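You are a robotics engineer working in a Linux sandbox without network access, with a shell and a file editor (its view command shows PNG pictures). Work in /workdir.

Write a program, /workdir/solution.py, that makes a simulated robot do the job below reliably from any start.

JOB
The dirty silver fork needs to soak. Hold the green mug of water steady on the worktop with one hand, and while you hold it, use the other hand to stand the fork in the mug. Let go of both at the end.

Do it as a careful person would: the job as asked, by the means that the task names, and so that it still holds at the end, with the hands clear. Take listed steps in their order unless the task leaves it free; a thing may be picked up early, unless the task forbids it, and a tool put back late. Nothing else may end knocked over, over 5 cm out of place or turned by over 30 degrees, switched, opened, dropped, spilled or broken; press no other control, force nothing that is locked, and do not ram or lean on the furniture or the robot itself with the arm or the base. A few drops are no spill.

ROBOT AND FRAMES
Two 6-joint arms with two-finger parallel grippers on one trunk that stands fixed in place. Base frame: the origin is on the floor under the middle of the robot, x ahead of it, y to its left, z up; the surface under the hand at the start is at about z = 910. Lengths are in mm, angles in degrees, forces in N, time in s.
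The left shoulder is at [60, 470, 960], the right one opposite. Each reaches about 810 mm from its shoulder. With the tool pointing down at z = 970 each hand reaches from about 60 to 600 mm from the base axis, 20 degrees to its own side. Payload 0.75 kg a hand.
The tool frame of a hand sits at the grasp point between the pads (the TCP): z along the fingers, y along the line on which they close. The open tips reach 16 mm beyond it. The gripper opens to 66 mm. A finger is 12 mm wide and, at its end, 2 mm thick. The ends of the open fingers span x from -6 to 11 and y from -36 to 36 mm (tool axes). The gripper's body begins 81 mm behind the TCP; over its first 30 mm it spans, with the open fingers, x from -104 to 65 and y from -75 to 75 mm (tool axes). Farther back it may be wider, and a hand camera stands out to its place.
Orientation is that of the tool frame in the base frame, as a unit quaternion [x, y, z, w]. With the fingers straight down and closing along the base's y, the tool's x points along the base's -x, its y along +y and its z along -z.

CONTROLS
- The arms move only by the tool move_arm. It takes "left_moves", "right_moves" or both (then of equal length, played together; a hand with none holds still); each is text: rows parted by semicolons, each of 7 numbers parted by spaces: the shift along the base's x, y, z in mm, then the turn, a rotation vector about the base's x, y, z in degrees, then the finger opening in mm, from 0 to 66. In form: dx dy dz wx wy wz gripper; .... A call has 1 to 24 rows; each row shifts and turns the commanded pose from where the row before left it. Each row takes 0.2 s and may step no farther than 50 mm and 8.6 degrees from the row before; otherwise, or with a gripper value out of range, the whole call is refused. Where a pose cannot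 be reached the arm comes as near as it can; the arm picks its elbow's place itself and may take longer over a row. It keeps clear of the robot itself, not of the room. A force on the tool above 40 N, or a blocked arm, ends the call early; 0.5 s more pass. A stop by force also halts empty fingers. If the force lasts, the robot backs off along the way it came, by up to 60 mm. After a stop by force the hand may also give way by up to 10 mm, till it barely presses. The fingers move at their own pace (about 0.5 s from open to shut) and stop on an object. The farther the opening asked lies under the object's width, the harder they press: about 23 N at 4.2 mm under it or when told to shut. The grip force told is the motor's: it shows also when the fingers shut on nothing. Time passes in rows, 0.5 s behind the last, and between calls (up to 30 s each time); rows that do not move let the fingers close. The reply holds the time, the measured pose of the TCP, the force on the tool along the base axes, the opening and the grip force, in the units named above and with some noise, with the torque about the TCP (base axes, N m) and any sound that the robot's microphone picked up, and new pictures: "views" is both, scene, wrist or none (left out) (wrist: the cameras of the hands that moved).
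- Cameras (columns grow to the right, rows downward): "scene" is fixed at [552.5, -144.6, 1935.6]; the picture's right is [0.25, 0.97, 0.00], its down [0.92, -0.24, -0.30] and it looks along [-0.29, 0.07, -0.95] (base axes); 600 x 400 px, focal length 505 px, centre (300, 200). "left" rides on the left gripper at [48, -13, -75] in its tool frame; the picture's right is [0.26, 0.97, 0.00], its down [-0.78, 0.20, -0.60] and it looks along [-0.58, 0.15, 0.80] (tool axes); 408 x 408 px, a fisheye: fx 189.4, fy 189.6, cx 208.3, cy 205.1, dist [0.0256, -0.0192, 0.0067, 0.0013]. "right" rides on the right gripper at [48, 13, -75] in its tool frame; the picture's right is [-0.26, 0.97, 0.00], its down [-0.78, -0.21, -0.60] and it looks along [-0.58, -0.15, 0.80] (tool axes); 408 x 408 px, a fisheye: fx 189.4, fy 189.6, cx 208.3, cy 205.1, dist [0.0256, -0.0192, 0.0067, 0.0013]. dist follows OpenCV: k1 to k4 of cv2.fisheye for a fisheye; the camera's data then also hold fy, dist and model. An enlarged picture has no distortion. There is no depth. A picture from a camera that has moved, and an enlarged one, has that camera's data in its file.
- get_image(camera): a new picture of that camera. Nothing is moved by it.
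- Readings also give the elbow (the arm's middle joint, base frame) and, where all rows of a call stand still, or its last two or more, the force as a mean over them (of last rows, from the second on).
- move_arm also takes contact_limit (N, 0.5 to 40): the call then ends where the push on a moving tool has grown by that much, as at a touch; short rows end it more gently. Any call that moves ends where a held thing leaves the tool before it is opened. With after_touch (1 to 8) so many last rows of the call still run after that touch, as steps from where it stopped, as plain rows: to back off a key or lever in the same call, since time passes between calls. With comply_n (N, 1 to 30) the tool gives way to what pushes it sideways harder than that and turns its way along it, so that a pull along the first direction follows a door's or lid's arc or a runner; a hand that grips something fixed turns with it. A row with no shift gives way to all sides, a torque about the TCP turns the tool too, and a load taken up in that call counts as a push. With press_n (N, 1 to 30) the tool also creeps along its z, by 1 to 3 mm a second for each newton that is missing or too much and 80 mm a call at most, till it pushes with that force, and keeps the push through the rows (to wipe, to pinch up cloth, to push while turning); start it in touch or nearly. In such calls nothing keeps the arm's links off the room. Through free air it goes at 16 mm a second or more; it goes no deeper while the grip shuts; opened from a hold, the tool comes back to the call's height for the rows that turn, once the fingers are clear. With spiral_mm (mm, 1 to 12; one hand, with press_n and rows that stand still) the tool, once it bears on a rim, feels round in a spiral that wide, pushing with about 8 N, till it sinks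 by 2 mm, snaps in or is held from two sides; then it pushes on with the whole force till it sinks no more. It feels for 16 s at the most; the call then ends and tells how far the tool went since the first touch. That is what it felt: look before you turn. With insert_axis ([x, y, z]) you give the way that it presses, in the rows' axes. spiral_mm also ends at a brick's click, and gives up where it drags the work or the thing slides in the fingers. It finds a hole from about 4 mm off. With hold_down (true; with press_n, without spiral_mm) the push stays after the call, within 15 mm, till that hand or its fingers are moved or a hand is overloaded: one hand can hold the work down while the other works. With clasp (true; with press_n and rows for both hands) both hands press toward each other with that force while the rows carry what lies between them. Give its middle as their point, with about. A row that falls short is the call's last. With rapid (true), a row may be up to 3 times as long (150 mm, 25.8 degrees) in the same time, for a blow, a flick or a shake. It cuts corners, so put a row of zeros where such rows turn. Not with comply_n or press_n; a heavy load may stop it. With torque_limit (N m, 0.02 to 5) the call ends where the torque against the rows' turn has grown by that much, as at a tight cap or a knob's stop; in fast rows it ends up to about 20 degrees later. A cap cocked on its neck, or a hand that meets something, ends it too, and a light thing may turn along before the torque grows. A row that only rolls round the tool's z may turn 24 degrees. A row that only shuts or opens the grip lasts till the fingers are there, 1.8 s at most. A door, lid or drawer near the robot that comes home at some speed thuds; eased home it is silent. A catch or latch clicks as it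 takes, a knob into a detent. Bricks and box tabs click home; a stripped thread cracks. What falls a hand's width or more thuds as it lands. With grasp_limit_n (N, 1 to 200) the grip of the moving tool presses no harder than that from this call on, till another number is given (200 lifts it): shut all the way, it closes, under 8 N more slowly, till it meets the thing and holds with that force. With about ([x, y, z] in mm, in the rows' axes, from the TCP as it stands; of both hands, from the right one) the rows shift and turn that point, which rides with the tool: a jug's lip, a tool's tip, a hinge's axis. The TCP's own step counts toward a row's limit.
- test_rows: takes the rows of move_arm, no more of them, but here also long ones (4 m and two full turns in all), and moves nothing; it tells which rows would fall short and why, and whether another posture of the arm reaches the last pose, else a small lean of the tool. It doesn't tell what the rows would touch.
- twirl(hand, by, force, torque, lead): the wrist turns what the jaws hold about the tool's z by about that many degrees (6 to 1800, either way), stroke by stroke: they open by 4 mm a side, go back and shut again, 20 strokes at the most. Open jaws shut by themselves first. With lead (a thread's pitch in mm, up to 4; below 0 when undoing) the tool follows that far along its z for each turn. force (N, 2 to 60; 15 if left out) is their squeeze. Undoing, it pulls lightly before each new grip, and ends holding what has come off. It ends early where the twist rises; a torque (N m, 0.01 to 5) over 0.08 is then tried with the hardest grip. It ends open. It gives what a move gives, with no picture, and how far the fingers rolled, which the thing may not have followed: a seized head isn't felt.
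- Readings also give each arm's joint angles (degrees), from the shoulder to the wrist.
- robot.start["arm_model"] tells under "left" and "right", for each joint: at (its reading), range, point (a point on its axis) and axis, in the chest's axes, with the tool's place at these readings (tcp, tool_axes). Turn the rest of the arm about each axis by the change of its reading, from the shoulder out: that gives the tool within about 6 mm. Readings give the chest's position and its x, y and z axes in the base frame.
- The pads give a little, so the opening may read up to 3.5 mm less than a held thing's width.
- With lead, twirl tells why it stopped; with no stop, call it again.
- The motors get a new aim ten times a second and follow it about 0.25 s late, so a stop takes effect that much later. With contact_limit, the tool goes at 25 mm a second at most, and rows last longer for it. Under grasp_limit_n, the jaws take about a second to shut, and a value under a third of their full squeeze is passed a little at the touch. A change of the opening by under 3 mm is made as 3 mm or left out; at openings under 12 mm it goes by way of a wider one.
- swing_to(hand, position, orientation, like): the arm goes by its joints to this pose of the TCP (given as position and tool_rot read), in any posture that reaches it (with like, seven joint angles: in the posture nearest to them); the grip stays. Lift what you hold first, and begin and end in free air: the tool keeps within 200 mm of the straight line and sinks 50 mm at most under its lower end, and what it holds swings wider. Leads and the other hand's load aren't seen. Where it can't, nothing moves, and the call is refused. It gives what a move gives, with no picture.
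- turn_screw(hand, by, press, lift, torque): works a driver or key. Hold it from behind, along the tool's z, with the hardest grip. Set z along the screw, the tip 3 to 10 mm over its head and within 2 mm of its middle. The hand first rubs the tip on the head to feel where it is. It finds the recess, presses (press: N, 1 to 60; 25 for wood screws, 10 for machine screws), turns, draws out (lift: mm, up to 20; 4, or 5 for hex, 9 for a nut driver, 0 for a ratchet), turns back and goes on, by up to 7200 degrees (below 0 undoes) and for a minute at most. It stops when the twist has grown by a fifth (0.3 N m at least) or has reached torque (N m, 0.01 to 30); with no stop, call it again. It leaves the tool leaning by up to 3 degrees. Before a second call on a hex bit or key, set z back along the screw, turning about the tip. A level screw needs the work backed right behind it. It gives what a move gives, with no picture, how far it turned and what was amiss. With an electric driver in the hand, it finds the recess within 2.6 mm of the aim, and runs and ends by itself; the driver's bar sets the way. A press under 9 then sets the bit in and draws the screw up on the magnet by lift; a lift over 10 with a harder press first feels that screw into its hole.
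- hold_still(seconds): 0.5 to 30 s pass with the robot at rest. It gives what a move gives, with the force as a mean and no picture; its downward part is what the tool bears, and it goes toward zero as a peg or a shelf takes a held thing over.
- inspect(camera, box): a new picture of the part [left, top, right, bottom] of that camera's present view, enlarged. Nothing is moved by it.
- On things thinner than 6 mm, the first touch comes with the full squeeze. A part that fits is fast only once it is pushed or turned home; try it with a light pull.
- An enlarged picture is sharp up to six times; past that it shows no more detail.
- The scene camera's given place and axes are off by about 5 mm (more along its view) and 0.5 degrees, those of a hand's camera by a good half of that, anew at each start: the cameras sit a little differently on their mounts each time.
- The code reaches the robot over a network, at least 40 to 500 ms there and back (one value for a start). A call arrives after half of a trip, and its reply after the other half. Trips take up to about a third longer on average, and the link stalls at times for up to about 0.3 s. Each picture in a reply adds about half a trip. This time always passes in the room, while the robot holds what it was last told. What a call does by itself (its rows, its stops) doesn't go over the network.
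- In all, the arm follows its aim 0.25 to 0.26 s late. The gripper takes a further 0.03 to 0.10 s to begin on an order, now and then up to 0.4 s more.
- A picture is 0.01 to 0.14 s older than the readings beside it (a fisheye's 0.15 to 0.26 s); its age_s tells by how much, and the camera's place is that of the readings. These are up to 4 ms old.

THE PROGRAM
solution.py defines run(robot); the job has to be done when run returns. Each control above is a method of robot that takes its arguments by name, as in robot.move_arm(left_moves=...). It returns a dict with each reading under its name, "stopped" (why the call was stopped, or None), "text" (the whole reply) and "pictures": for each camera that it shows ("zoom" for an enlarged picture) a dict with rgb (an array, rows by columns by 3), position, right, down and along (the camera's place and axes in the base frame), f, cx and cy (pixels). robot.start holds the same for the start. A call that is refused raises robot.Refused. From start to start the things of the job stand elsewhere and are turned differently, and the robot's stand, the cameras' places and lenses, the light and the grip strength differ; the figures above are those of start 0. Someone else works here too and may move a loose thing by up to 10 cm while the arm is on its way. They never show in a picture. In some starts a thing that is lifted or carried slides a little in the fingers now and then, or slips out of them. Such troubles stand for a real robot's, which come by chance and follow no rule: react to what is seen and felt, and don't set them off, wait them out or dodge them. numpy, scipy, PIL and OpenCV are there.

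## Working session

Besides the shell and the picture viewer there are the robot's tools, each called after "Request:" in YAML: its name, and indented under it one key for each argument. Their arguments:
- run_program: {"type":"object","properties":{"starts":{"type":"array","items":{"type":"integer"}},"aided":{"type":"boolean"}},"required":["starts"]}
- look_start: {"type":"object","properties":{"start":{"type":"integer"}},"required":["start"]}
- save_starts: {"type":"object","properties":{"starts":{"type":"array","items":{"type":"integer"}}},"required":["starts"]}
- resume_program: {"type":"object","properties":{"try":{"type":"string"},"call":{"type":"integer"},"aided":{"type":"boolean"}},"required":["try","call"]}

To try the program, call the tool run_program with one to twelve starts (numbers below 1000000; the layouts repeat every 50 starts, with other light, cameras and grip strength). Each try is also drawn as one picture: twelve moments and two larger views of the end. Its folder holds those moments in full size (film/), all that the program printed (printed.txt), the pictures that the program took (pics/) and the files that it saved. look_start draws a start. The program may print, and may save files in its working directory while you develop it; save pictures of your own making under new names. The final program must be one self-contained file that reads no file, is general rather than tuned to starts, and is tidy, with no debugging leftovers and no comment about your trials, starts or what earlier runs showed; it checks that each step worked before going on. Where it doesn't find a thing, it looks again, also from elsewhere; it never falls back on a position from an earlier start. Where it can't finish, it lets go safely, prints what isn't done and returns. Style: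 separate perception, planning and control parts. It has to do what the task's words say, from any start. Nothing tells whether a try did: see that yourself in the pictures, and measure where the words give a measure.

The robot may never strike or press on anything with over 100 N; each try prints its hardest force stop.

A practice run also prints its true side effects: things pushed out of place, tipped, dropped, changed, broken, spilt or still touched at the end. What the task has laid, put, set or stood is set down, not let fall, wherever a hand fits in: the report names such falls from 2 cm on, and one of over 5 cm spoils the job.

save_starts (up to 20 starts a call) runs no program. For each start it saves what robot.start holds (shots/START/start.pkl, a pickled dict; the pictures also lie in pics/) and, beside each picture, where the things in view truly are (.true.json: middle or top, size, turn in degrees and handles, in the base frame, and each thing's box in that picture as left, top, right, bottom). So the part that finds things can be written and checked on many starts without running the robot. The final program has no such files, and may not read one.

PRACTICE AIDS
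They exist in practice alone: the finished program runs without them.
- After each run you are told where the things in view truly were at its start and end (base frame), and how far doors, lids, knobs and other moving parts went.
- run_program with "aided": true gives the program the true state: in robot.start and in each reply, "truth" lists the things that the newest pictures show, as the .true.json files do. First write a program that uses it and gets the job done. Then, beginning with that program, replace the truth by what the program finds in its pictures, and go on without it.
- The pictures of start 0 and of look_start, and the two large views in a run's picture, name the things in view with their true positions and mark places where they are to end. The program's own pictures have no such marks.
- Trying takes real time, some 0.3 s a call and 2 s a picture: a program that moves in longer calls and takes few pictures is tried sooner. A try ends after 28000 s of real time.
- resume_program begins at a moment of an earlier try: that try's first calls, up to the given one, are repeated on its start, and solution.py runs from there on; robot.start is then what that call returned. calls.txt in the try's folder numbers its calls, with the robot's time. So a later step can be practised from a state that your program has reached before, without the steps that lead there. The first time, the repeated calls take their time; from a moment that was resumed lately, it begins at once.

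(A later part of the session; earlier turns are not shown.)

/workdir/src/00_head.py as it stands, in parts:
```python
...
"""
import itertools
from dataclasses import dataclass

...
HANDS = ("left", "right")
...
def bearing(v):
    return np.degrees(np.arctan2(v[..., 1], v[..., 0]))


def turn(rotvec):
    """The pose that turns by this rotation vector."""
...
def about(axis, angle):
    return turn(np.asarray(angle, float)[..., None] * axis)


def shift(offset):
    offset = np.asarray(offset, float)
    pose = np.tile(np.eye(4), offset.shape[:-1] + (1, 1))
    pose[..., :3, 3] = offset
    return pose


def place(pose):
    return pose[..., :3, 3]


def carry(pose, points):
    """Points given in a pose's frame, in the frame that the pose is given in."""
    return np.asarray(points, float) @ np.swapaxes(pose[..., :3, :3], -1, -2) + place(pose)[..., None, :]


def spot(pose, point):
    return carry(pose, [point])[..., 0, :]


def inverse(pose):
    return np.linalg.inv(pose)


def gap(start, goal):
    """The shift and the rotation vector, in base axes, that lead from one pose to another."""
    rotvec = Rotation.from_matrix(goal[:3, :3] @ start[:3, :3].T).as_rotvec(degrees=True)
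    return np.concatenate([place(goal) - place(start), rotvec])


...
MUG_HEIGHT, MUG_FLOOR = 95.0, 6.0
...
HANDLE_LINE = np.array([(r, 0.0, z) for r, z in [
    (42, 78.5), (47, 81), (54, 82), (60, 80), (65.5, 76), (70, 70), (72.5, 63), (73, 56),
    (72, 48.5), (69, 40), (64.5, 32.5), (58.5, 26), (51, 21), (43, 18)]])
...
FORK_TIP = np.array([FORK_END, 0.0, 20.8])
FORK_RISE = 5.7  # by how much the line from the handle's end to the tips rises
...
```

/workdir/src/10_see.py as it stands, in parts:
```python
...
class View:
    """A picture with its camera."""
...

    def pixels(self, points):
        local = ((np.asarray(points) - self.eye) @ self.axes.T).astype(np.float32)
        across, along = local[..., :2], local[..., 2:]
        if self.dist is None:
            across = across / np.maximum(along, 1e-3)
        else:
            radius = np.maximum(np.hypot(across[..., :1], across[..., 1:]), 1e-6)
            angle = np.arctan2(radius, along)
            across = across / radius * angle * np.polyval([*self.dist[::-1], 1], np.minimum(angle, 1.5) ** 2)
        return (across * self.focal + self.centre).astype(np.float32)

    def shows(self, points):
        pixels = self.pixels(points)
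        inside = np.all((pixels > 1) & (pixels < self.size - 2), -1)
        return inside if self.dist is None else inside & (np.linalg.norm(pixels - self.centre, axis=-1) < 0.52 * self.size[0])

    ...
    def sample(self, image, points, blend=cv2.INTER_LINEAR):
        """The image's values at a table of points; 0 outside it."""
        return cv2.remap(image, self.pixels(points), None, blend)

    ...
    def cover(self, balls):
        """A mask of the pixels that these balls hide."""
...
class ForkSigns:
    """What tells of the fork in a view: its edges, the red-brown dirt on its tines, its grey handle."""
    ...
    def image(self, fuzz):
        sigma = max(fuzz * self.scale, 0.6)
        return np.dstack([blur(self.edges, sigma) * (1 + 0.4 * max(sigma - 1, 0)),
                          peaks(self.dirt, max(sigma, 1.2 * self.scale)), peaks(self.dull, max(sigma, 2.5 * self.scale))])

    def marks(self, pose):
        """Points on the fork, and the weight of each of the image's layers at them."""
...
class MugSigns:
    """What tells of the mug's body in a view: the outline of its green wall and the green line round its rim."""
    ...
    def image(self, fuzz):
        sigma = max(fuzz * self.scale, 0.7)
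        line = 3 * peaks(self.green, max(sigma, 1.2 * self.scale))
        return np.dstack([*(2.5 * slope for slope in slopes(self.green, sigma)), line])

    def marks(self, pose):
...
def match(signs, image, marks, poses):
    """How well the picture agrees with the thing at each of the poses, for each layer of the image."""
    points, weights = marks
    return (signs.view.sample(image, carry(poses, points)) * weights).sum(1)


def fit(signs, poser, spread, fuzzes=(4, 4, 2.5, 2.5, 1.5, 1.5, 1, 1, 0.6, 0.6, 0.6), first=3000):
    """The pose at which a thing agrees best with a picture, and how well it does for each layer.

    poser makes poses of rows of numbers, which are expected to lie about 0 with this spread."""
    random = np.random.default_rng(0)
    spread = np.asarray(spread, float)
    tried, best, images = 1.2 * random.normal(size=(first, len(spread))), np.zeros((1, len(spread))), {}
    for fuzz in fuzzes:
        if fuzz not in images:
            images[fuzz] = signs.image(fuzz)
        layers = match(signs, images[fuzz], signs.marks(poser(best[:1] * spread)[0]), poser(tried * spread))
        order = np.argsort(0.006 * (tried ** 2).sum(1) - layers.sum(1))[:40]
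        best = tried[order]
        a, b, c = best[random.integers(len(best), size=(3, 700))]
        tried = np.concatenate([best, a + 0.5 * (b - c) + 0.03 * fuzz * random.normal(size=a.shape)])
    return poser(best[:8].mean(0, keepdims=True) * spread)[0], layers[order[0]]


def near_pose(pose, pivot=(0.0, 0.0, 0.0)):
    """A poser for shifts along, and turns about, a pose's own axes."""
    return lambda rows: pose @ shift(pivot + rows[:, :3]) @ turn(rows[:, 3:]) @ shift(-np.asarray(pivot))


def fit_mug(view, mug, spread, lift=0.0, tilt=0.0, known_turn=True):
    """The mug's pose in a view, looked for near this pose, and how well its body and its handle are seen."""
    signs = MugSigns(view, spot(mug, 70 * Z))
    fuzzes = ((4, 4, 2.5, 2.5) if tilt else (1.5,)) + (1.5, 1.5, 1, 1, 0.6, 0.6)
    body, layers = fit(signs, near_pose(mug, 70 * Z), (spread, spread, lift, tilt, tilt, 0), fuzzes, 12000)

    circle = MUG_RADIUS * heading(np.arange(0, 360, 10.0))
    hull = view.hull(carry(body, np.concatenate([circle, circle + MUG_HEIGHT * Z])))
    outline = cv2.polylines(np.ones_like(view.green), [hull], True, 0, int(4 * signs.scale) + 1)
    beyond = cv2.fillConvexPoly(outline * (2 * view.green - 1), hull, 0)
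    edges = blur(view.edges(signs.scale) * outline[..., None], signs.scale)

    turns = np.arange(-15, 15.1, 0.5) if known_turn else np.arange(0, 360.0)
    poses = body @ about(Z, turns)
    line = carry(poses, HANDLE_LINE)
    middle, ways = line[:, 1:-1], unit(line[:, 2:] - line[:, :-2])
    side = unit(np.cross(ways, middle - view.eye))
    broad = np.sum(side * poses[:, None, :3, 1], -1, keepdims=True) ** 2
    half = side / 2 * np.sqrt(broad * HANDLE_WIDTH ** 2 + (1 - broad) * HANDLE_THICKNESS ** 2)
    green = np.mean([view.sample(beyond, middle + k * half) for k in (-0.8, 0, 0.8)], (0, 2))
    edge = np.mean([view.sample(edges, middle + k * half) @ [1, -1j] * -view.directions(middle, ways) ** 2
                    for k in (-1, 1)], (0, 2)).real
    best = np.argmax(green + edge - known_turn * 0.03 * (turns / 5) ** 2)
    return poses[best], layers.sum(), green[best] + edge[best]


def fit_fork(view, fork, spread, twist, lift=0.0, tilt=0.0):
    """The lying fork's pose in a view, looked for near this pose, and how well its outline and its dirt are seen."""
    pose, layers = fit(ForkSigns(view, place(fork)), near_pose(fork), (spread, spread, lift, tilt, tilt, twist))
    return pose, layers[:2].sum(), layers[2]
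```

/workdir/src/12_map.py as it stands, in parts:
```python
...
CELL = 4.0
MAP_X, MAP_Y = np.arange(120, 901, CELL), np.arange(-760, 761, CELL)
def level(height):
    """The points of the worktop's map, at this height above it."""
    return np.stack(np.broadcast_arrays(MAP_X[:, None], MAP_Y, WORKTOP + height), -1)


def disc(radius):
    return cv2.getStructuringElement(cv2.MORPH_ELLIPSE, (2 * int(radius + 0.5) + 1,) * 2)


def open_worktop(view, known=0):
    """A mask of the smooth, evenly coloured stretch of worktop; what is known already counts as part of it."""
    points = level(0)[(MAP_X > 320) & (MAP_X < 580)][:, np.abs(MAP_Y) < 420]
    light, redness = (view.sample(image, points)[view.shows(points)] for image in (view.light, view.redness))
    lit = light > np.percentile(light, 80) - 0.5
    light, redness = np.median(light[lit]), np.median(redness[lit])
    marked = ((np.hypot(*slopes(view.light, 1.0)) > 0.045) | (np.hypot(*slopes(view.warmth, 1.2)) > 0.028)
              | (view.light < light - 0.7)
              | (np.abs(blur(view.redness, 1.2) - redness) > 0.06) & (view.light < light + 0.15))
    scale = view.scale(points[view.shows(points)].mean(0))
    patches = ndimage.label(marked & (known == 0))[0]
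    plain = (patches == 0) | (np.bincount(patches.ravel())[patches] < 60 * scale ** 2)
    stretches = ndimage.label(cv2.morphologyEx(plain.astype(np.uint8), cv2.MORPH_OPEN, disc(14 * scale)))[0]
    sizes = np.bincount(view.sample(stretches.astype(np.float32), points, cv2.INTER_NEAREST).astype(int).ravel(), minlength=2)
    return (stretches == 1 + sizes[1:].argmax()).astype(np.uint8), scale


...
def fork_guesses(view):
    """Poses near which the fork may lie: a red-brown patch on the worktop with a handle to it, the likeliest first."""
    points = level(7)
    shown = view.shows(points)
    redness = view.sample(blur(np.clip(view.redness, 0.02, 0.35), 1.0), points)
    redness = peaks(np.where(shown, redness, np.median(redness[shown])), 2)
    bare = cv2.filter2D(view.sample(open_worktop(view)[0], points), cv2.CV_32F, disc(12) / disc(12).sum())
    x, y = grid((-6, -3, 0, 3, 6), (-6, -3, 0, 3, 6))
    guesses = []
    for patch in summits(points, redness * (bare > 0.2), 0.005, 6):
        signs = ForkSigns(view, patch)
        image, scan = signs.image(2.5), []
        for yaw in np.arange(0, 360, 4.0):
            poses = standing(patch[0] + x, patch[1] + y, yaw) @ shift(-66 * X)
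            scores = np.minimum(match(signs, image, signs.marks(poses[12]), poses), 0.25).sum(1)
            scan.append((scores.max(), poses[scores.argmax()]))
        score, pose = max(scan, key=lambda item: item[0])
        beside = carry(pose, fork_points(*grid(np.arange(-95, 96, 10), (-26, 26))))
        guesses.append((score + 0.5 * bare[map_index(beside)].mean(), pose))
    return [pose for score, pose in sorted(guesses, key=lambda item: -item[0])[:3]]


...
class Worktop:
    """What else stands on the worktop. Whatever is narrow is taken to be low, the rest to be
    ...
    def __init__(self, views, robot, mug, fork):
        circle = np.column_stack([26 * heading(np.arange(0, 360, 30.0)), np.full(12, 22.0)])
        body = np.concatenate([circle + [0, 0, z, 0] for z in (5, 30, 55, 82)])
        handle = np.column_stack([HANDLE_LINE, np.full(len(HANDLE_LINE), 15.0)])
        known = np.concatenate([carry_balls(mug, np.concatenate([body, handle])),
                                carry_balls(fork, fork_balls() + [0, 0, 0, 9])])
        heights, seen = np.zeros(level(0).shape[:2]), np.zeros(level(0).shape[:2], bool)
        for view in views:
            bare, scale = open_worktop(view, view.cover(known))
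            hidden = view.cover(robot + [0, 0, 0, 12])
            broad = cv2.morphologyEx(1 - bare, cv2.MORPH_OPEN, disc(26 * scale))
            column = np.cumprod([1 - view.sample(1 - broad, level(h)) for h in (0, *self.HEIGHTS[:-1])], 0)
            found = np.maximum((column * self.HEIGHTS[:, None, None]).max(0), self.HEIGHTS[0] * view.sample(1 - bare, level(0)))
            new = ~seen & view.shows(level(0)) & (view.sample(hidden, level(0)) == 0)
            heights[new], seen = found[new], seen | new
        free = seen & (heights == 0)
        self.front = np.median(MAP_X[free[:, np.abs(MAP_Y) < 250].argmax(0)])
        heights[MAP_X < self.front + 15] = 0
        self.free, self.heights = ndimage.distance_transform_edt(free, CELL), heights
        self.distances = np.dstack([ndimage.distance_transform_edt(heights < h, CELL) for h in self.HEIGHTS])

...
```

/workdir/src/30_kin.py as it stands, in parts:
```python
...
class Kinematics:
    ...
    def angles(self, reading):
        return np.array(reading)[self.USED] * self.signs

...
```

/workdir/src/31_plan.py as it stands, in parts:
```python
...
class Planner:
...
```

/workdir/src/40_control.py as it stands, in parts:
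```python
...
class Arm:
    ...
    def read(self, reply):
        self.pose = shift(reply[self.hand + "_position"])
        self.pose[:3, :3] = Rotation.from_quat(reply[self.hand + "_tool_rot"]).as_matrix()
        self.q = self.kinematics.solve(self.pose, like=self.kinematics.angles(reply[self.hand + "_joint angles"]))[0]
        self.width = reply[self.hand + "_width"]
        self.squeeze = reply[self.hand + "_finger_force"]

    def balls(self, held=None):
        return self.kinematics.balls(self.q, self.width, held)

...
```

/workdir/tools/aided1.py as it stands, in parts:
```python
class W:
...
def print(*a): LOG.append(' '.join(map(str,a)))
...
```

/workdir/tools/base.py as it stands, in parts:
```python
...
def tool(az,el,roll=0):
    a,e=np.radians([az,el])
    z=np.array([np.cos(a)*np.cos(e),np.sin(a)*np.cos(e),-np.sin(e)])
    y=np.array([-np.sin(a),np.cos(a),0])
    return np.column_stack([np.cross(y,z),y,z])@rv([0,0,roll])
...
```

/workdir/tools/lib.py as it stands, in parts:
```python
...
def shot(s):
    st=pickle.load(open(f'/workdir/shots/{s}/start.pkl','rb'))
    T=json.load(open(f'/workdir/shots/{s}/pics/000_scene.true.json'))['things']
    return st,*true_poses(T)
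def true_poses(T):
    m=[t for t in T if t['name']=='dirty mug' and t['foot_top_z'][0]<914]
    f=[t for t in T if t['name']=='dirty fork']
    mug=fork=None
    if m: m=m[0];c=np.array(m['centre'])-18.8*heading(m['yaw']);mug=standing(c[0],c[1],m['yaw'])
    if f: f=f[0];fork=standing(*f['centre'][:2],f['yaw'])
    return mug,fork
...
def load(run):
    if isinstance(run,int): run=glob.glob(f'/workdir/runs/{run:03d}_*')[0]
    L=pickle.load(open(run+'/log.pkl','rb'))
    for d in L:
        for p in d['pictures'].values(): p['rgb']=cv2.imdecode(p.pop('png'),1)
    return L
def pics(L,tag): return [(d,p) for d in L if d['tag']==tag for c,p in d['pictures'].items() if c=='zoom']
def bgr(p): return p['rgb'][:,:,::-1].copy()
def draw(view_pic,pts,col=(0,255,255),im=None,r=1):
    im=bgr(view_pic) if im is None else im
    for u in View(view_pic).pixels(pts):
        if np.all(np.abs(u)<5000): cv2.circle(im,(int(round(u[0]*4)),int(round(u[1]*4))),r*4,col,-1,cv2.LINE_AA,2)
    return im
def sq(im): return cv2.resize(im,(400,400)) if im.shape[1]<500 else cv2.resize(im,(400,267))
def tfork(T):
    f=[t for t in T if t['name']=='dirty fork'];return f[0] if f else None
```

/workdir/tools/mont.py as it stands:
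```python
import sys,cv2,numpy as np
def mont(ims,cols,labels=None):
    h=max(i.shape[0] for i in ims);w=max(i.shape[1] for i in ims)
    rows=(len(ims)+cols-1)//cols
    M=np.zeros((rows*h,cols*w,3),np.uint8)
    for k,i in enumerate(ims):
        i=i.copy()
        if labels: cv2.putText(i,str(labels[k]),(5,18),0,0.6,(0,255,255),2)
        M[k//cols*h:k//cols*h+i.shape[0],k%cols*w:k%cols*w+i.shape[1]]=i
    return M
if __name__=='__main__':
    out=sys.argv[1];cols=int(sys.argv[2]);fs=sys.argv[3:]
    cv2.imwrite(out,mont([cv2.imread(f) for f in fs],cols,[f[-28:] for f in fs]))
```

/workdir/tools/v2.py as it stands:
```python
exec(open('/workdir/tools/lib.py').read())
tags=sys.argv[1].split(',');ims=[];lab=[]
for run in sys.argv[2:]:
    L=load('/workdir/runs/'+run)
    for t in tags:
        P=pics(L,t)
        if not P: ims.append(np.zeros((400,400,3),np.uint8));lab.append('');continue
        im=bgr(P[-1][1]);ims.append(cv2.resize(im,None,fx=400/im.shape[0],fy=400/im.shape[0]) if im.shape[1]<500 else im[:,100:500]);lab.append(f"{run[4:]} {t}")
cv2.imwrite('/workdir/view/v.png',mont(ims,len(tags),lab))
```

```bash
cd /workdir && cat > /tmp/t2.py <<'E'
exec(open('/workdir/tools/lib.py').read())
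np.set_printoptions(precision=1)
ims=[];lab=[]
for run in sorted(glob.glob('/workdir/runs/011_*'))+['/workdir/runs/008_start1']:
    L=load(run)
    for tag in ('pre_mug','near_mug'):
        if not pics(L,tag) or run.endswith('t5'): continue
        d,p=pics(L,tag)[-1];mug,fork=true_poses(d['truth']);v=View(p)
        if mug is None: print('no truth');continue
        t=time.time()
        pose,a,b=fit_mug(v,mug,14,9,2.5)
        print(run[-10:],tag,gap(mug@shift(70*Z),pose@shift(70*Z)),round(a,2),round(b,2),round(time.time()-t,2))
        S=MugSigns(v,place(mug))
        im=draw(p,carry(pose,S.marks(pose)[0]),(255,0,255));draw(p,carry(pose,HANDLE_LINE),(0,0,255),im,2)
        ims.append(sq(im));lab.append(run[-6:]+tag)
cv2.imwrite('/workdir/view/v.png',mont(ims[:20],4,lab))
E
python3 /tmp/t2.py
cat > /tmp/t4.py <<'E'
exec(open('/workdir/tools/lib.py').read())
ims=[];lab=[]
for s in map(int,sys.argv[1:]):
    st,mug,fork=shot(s);P=Planner(st)
    rb=np.concatenate([P.arms[h].balls(P.arms[h].angles(st[h+'_joint angles']),66.) for h in HANDS])
    V=[View(st['pictures'][c]) for c in ('scene','left','right')]
    mug=fit_mug(V[0],mug,10)[0];fork=fit_fork(V[0],fork,10,3)[0]
    t=time.time();W=Worktop(V,rb,mug,fork);t=time.time()-t
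    im=V[0].sample(bgr(st['pictures']['scene']),level(0))
    o=im.copy()
    for h,c in zip(W.HEIGHTS,[(255,0,0),(255,255,0),(0,255,0),(0,255,255),(0,0,255)]): o[W.heights>=h]=c
    o=cv2.addWeighted(im,0.6,o,0.4,0);o[int((W.front-120)/4)]=(255,0,255)
    ims.append(cv2.resize(o[::-1,::-1],None,fx=1.5,fy=1.5));lab.append(f'{s} {W.front} {t:.1f}')
cv2.imwrite('/workdir/view/w.png',mont(ims,3,lab))
E
python3 /tmp/t4.py 0 1 2 3 7 10 15 20 27 35 38 11
```

```text
011_start0 pre_mug [  8.6  -3.5 -13.8  -1.9  -1.5   5.5] 0.39 1.55 0.22
011_start0 near_mug [  8.2  -1.8 -13.3  -1.4  -1.4   4.5] 0.4 1.61 0.17
011_start3 pre_mug [-8.1  1.4 -8.1  2.8 -1.4 -3.5] 0.58 0.54 0.21
011_start3 near_mug [-7.8 -0.5 -6.5  2.9 -1.4 -3. ] 0.52 0.54 0.17
011_start4 pre_mug [ 0.  -5.4 -5.3  0.4 -1.1  1. ] 0.53 0.59 0.17
011_start4 near_mug [-1.8 -7.3 -5.9  1.2 -1.6  1. ] 0.45 0.58 0.18
011_start6 pre_mug [-5.  -6.9 -1.5  3.4 -2.3 -3.5] 0.59 0.53 0.19
011_start6 near_mug [-5.3 -8.  -1.1  3.3 -1.9 -3.5] 0.51 0.55 0.17
011_start7 pre_mug [-0.   5.4  8.3 -1.  -1.3 -0. ] 0.44 0.57 0.17
011_start7 near_mug [ 0.6  4.8  7.6 -0.4 -1.4 -0. ] 0.37 0.49 0.17
008_start1 pre_mug [ -5.6  18.2 -13.5   0.4   3.7   2. ] 0.55 0.57 0.2
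008_start1 near_mug [ -2.9  18.7 -12.4   0.4   4.1   2.5] 0.53 0.56 0.17
```

View /workdir/view/v.png

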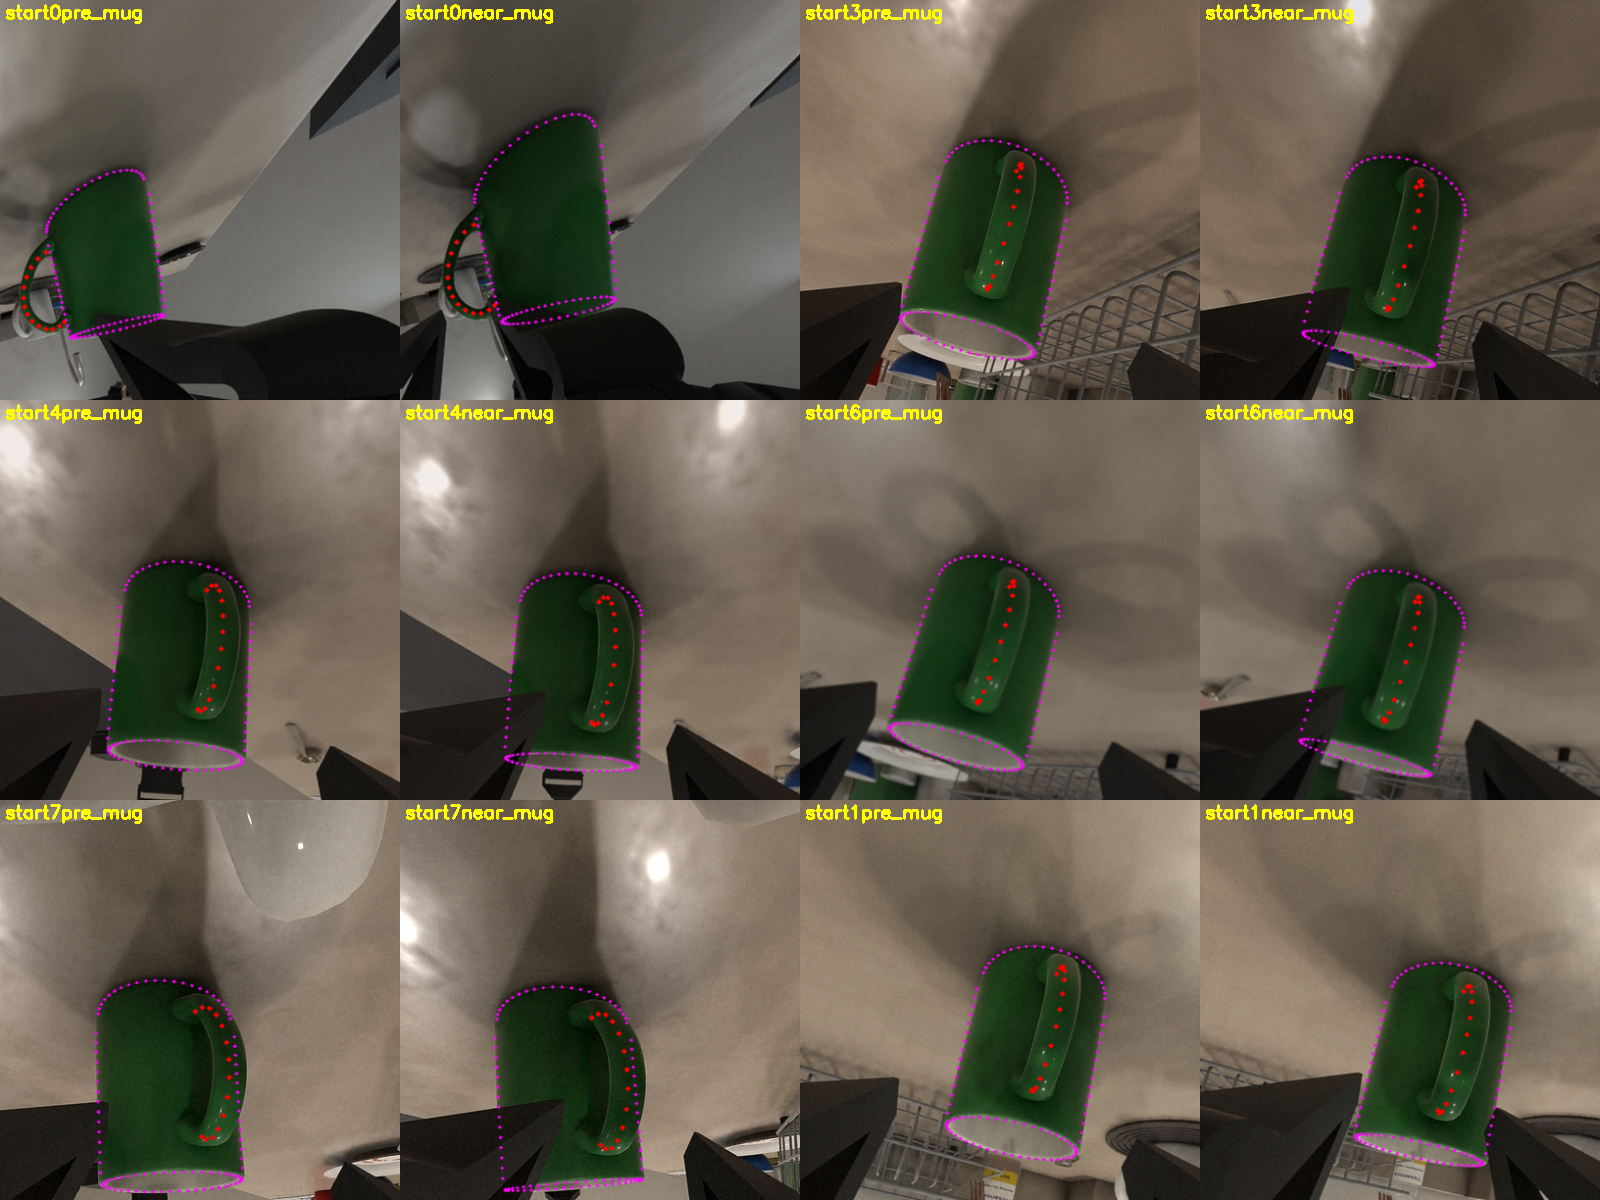

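View /workdir/view/w.png

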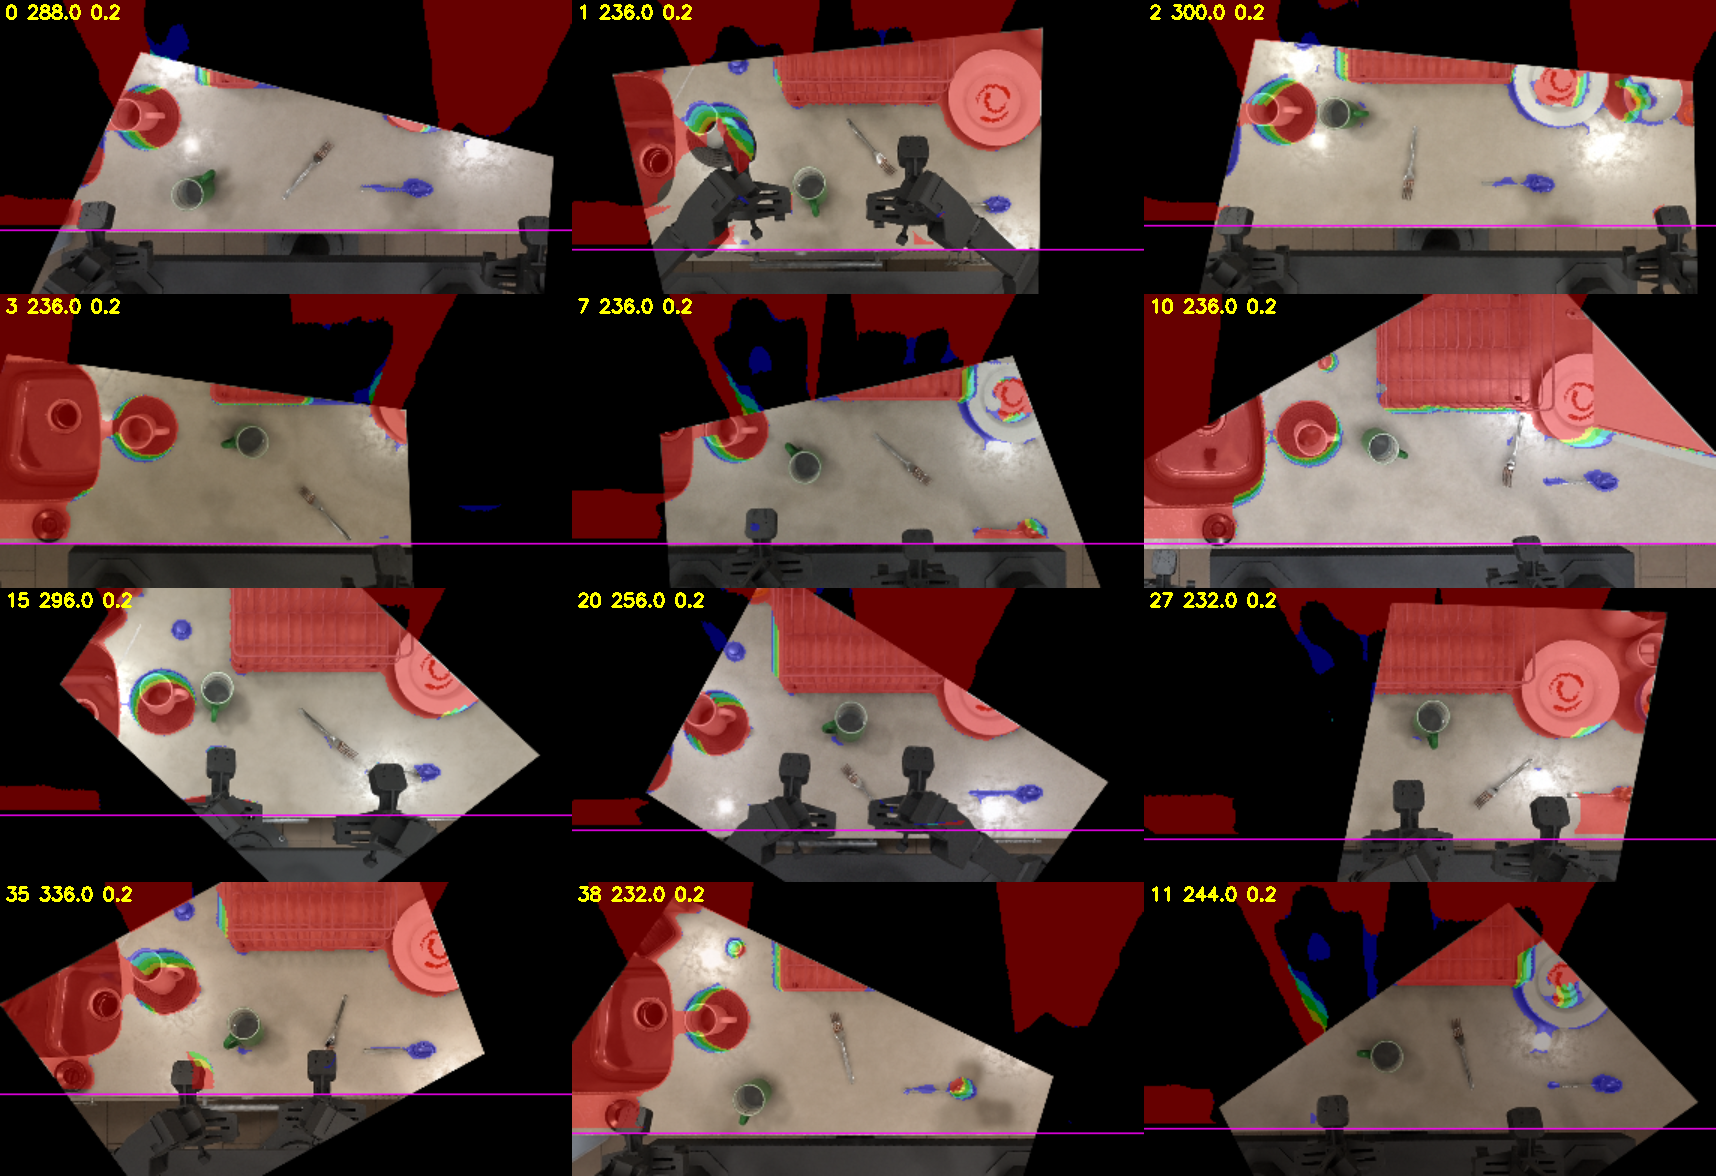

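```bash
cd /workdir && python3 - <<'E'
s=open('src/12_map.py').read()
a=s.index("        for view in views:\n            bare, scale");b=s.index("        self.free, self.heights")
s=s[:a]+"""        for view in views:
            hidden = view.cover(robot + [0, 0, 0, 12])
            bare = open_worktop(view, view.cover(known) | hidden) & (1 - hidden)
            column = np.cumprod([1 - view.sample(bare, level(h)) for h in (0, *self.HEIGHTS[:-1])], 0)
            new = ~seen & view.shows(level(0)) & (view.sample(hidden, level(0)) == 0)
            heights[new], seen = (column * self.HEIGHTS[:, None, None]).max(0)[new], seen | new
        free = seen & (heights == 0)
        self.front = np.median(MAP_X[free[:, np.abs(MAP_Y) < 250].argmax(0)])
        heights[MAP_X < self.front + 20] = 0
        broad = ndimage.binary_opening(heights, disc(30 / CELL))
        heights = np.where(broad, heights, np.minimum(heights, self.HEIGHTS[0]))
"""+s[b:]
s=s.replace("    return (stretches == 1 + sizes[1:].argmax()).astype(np.uint8), scale","    return (stretches == 1 + sizes[1:].argmax()).astype(np.uint8)")
s=s.replace("open_worktop(view)[0]","open_worktop(view)")
open('src/12_map.py','w').write(s)
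E
python3 tools/v2.py hover_scene,hover_own,pre_both,stood,end_holder 011_start0 011_start3 011_start4 011_start6 008_start1
```

```text
(no output)
```

View /workdir/view/v.png

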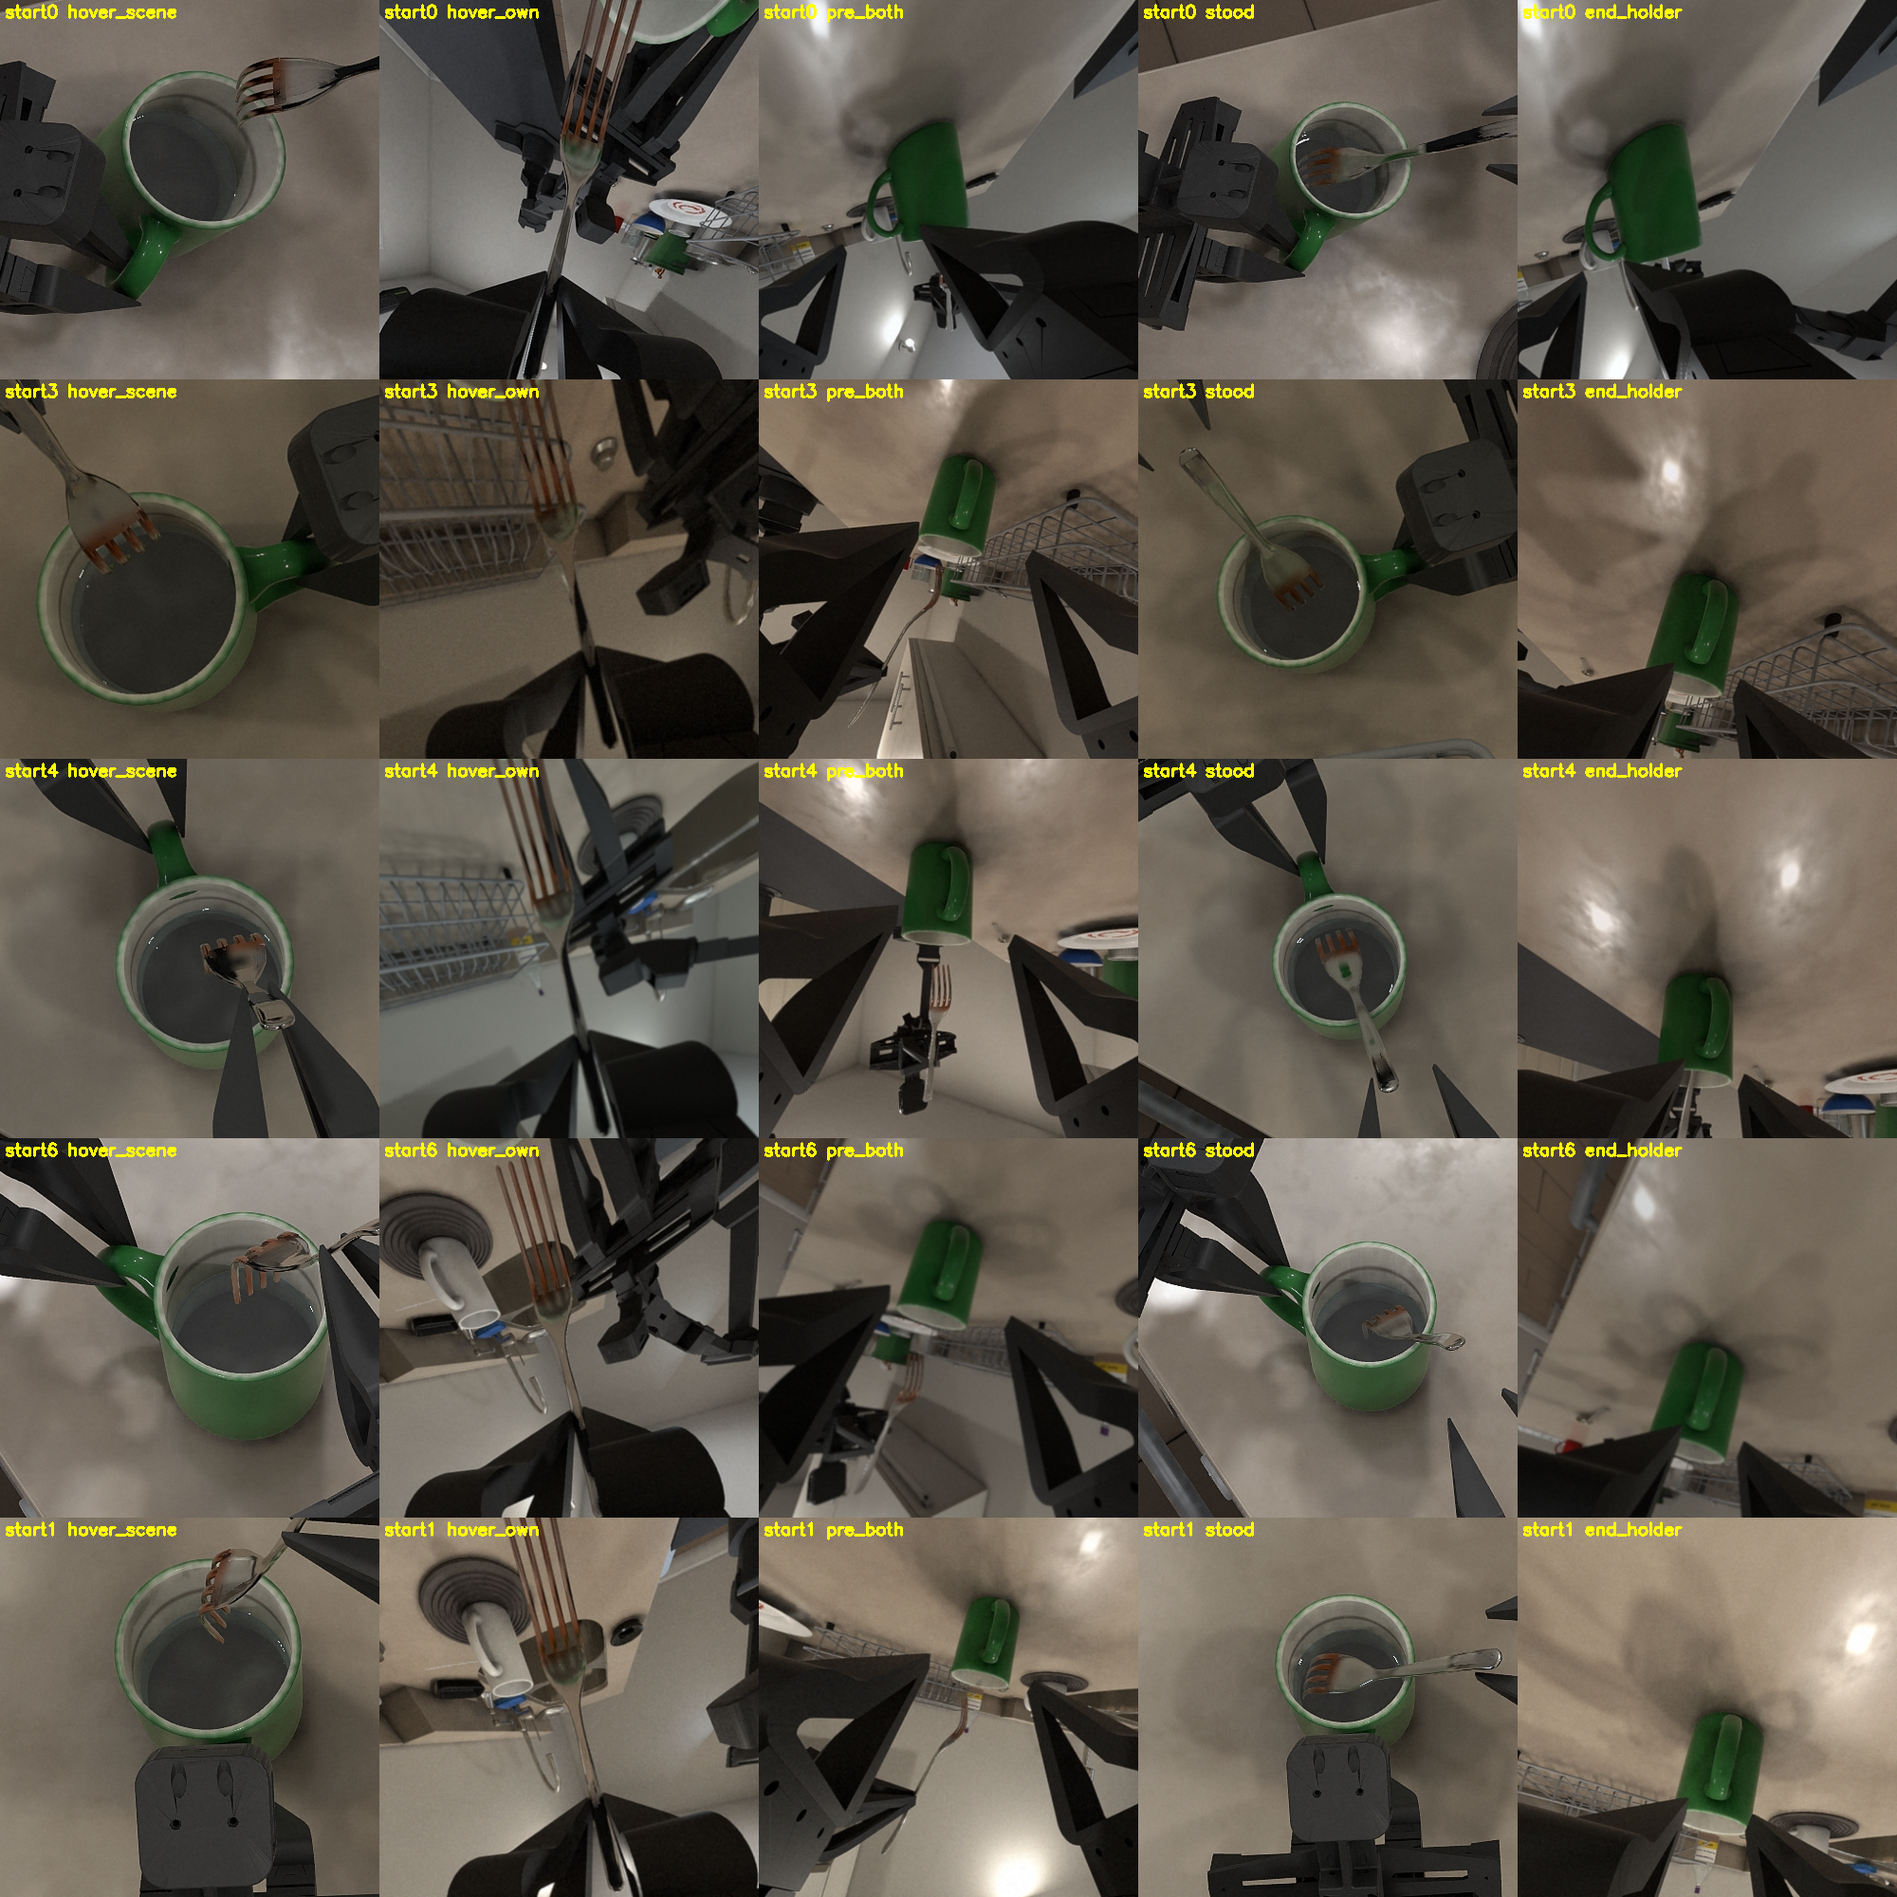

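```bash
cd /workdir && python3 - <<'E'
s=open('src/10_see.py').read()
a=s.index("def fit(signs");b=s.index("def near_pose")
s=s[:a]+'''def fit(signs, poser, spread, fuzzes=(4, 4, 2.5, 2.5, 1.5, 1.5, 1, 1, 0.6, 0.6, 0.6), first=3000):
    """The pose at which a thing agrees best with its signs in some views, and how well, by view and layer.

    poser makes poses of rows of numbers, which are expected to lie about 0 with this spread."""
    random = np.random.default_rng(0)
    spread = np.asarray(spread, float)
    tried, best, images = 1.2 * random.normal(size=(first, len(spread))), np.zeros((1, len(spread))), {}
    for fuzz in fuzzes:
        if fuzz not in images:
            images[fuzz] = [one.image(fuzz) for one in signs]
        likeliest, poses = poser(best[:1] * spread)[0], poser(tried * spread)
        layers = np.stack([match(one, image, one.marks(likeliest), poses) for one, image in zip(signs, images[fuzz])], 1)
        order = np.argsort(0.006 * (tried ** 2).sum(1) - layers.sum((1, 2)))[:40]
        best = tried[order]
        a, b, c = best[random.integers(len(best), size=(3, 700))]
        tried = np.concatenate([best, a + 0.5 * (b - c) + 0.03 * fuzz * random.normal(size=a.shape)])
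    return poser(best[:8].mean(0, keepdims=True) * spread)[0], layers[order[0]]


'''+s[b:]
s=s.replace("body, layers = fit(signs, near_pose","body, layers = fit([signs], near_pose")
s=s.replace('''    pose, layers = fit(ForkSigns(view, place(fork)), near_pose(fork), (spread, spread, lift, tilt, tilt, twist))
    return pose, layers[:2].sum(), layers[2]
''','''    pose, (layers,) = fit([ForkSigns(view, place(fork))], near_pose(fork), (spread, spread, lift, tilt, tilt, twist))
    return pose, layers[:2].sum(), layers[2]


def fit_held_fork(view, tool, held):
    """The fork's pose in the tool, after it may have slid or swung in the fingers, and how well it is seen."""
    pinch = spot(inverse(held), 10 * Z)
    signs = ForkSigns(view.moved(inverse(tool)), spot(held, 30 * X), grey=0)
    pose, (layers,) = fit([signs], near_pose(held, pinch), (9, 2, 2.5, 2, 5, 1.5), first=6000)
    return pose, layers[:2].sum(), layers[2]


def fit_raised_fork(views, fork, spread, tilt):
    """The pose of the fork in the air, looked for near this pose, and how well each view shows it there."""
    signs = [ForkSigns(view, spot(fork, ForkSigns.DIRT), grey=0) for view in views]
    foot = shift(spot(fork, ForkSigns.DIRT))
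    poser = lambda rows: foot @ shift(rows[:, :3]) @ turn(rows[:, 3:]) @ inverse(foot) @ fork
    pose, layers = fit(signs, poser, (*spread, tilt, tilt, tilt), (6, 4, 4, 2.5, 2.5, 1.5, 1.5, 1, 1, 0.6, 0.6), 8000)
    return pose, layers[:, :2].sum(1), layers[:, 2]


def fit_standing_fork(view, mug, toward):
    """The pose of a fork that stands in the mug with its handle about this way, and how well it is seen."""
    def poser(rows):
        way = about(Z, toward + rows[:, 0])
        tips = np.column_stack([rows[:, 1] - 12, rows[:, 2], np.full(len(rows), MUG_FLOOR + 2)])
        upright = about(Z, rows[:, 4]) @ about(Y, 90.0 + FORK_RISE) @ shift(-FORK_TIP)
        return shift(place(mug)) @ way @ shift(tips) @ about(Y, 33 + rows[:, 3]) @ upright

    signs = ForkSigns(view, spot(mug, 60 * Z), grey=0)
    pose, (layers,) = fit([signs], poser, (60, 10, 5, 5, 150), first=20000)
    return pose, layers[:2].sum(), layers[2]
''')
s=s.replace('''    def pixels(self, points):''','''    def moved(self, pose):
        """The same picture with its camera carried by this pose."""
        view = copy.copy(self)
        view.eye, view.axes = spot(pose, self.eye), self.axes @ pose[:3, :3].T
        return view

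    def pixels(self, points):''')
open('src/10_see.py','w').write(s)
s=open('src/00_head.py').read()
s=s.replace("import itertools\n","import copy\nimport itertools\n")
open('src/00_head.py','w').write(s)
E
cat > /tmp/t5.py <<'E'
exec(open('/workdir/tools/lib.py').read())
np.set_printoptions(precision=2)
ims=[];lab=[]
def show(p,v,pose,t):
    im=bgr(p)
    for u in v.pixels(carry(pose,ForkSigns(v,place(pose)).marks(pose)[0][:-26])):
        if np.all(np.abs(u)<5000): cv2.circle(im,(int(u[0]*4),int(u[1]*4)),3,(0,255,255),-1,cv2.LINE_AA,2)
    ims.append(im[:400,:400] if im.shape[1]<500 else im[:,100:500]);lab.append(t)
for run in ['011_start0','011_start3','011_start4','011_start6','011_start7','008_start1']:
    L=load('/workdir/runs/'+run);N=[d for d in L if d['call']=='note' and 'held' in d][-1];h=N['hand'];held=N['held'];mug=N['mug']
    d,p=pics(L,'hover_own')[-1];tool=d['poses'][h];v=View(p);t=time.time()
    h2,a,b=fit_held_fork(v,tool,held);print(run,'held',gap(np.eye(4),inverse(held)@h2).round(0),round(a,2),round(b,2),round(time.time()-t,1))
    show(p,v,tool@h2,run[-6:])
    d,p=pics(L,'hover_scene')[-1];v=View(p);ms=fit_mug(v,mug,10)[0];vs=v.moved(shift(place(mug)-place(ms)))
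    d2,p2=pics(L,'pre_both')[-1];v2=View(p2);m2=fit_mug(View(pics(L,'pre_mug')[-1][1]),mug,14,9,2.5)[0];vh=v2.moved(mug@inverse(m2))
    f=tfork(d['truth']);f0=tool@h2
    for V in ([vs],[vh],[vs,vh]):
        t=time.time();pose,a,b=fit_raised_fork(V,f0,(13,13,13),3)
        print('   tips',(spot(pose,FORK_TIP)-place(mug)).round(0),'was',(spot(f0,FORK_TIP)-place(mug)).round(0),'true z',f and f['foot_top_z'][0]-910,a,b,round(time.time()-t,1))
    show(p,vs,pose,'');show(p2,vh,pose,'')
    if pics(L,'stood'):
        d,p=pics(L,'stood')[-1];v=View(p);ms=fit_mug(v,mug,10)[0];t=time.time()
        pose,a,b=fit_standing_fork(v,ms,bearing(-f0[:3,0]));print('   stood',round(a,2),round(b,2),round(time.time()-t,1),'empty',np.array(fit_standing_fork(View(pics(L,'scene_mug')[-1][1]),ms,bearing(-f0[:3,0]))[1:]))
        show(p,v,pose,'')
cv2.imwrite('/workdir/view/v.png',mont(ims,4,lab))
E
python3 /tmp/t5.py
```

```text
011_start0 held [-4.  2.  3. -0.  2.  1.] 0.7 0.62 0.3
   tips [-10.  19. 119.] was [ -2.   9. 127.] true z 119.0 [0.58] [0.39] 0.4
   tips [ -2.  25. 133.] was [ -2.   9. 127.] true z 119.0 [0.52] [0.04] 0.3
   tips [ -9.  18. 124.] was [ -2.   9. 127.] true z 119.0 [0.58 0.29] [0.38 0.01] 0.7
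   stood 0.56 0.22 0.7 empty [ 0.1 -0. ]
011_start3 held [ 4. -2.  3.  2.  1.  0.] 0.68 0.59 0.3
   tips [-16.  -0. 139.] was [ -5.   3. 116.] true z 119.0 [0.56] [1.04] 0.5
   tips [ -6. -13. 119.] was [ -5.   3. 116.] true z 119.0 [0.6] [0.63] 0.3
   tips [-16.  -1. 125.] was [ -5.   3. 116.] true z 119.0 [0.52 0.48] [1.   0.05] 0.8
   stood 0.15 0.78 0.7 empty [0.31 0.  ]
011_start4 held [-3.  1.  3.  0. -2. -0.] 0.73 0.49 0.3
   tips [  9. -18. 118.] was [ -7. -10. 123.] true z 123.0 [0.47] [0.36] 0.4
   tips [ -0. -15. 123.] was [ -7. -10. 123.] true z 123.0 [0.71] [0.38] 0.3
   tips [ -1. -17. 122.] was [ -7. -10. 123.] true z 123.0 [0.33 0.63] [0.54 0.37] 0.7
   stood 0.55 0.79 0.7 empty [0.1 0. ]
011_start6 held [-5.  3.  1. -0.  1. -0.] 0.48 0.64 0.3
   tips [  7. -39. 113.] was [ -0.  -9. 121.] true z 133.0 [0.3] [-0.] 0.4
   tips [  5. -16. 139.] was [ -0.  -9. 121.] true z 133.0 [0.61] [0.23] 0.3
   tips [  5. -16. 138.] was [ -0.  -9. 121.] true z 133.0 [0.26 0.61] [0.28 0.23] 0.7
   stood -0.04 0.05 0.7 empty [ 0.28 -0.  ]
011_start7 held [-10.   3.  -2.   1.   2.   1.] 0.76 0.02 0.4
   tips [-30. -14. 137.] was [  5.  -3. 131.] true z 121.0 [0.36] [0.19] 0.4
   tips [-17.  -0. 122.] was [  5.  -3. 131.] true z 121.0 [0.63] [0.31] 0.3
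   tips [-20.  -6. 123.] was [  5.  -3. 131.] true z 121.0 [0.24 0.61] [0.18 0.31] 0.7
   stood 0.43 0.02 0.7 empty [0.11 0.  ]
008_start1 held [-3. -4.  2.  2. -1.  1.] 0.67 0.57 0.3
   tips [-36. -24. 114.] was [ -5.  -9. 122.] true z 124.0 [0.52] [-0.] 0.4
   tips [ 14. -11. 124.] was [ -5.  -9. 122.] true z 124.0 [0.75] [0.42] 0.3
   tips [  5. -11. 119.] was [ -5.  -9. 122.] true z 124.0 [0.28 0.69] [0.39 0.19] 0.7
   stood 0.4 0.73 0.7 empty [0.11 0.  ]
```

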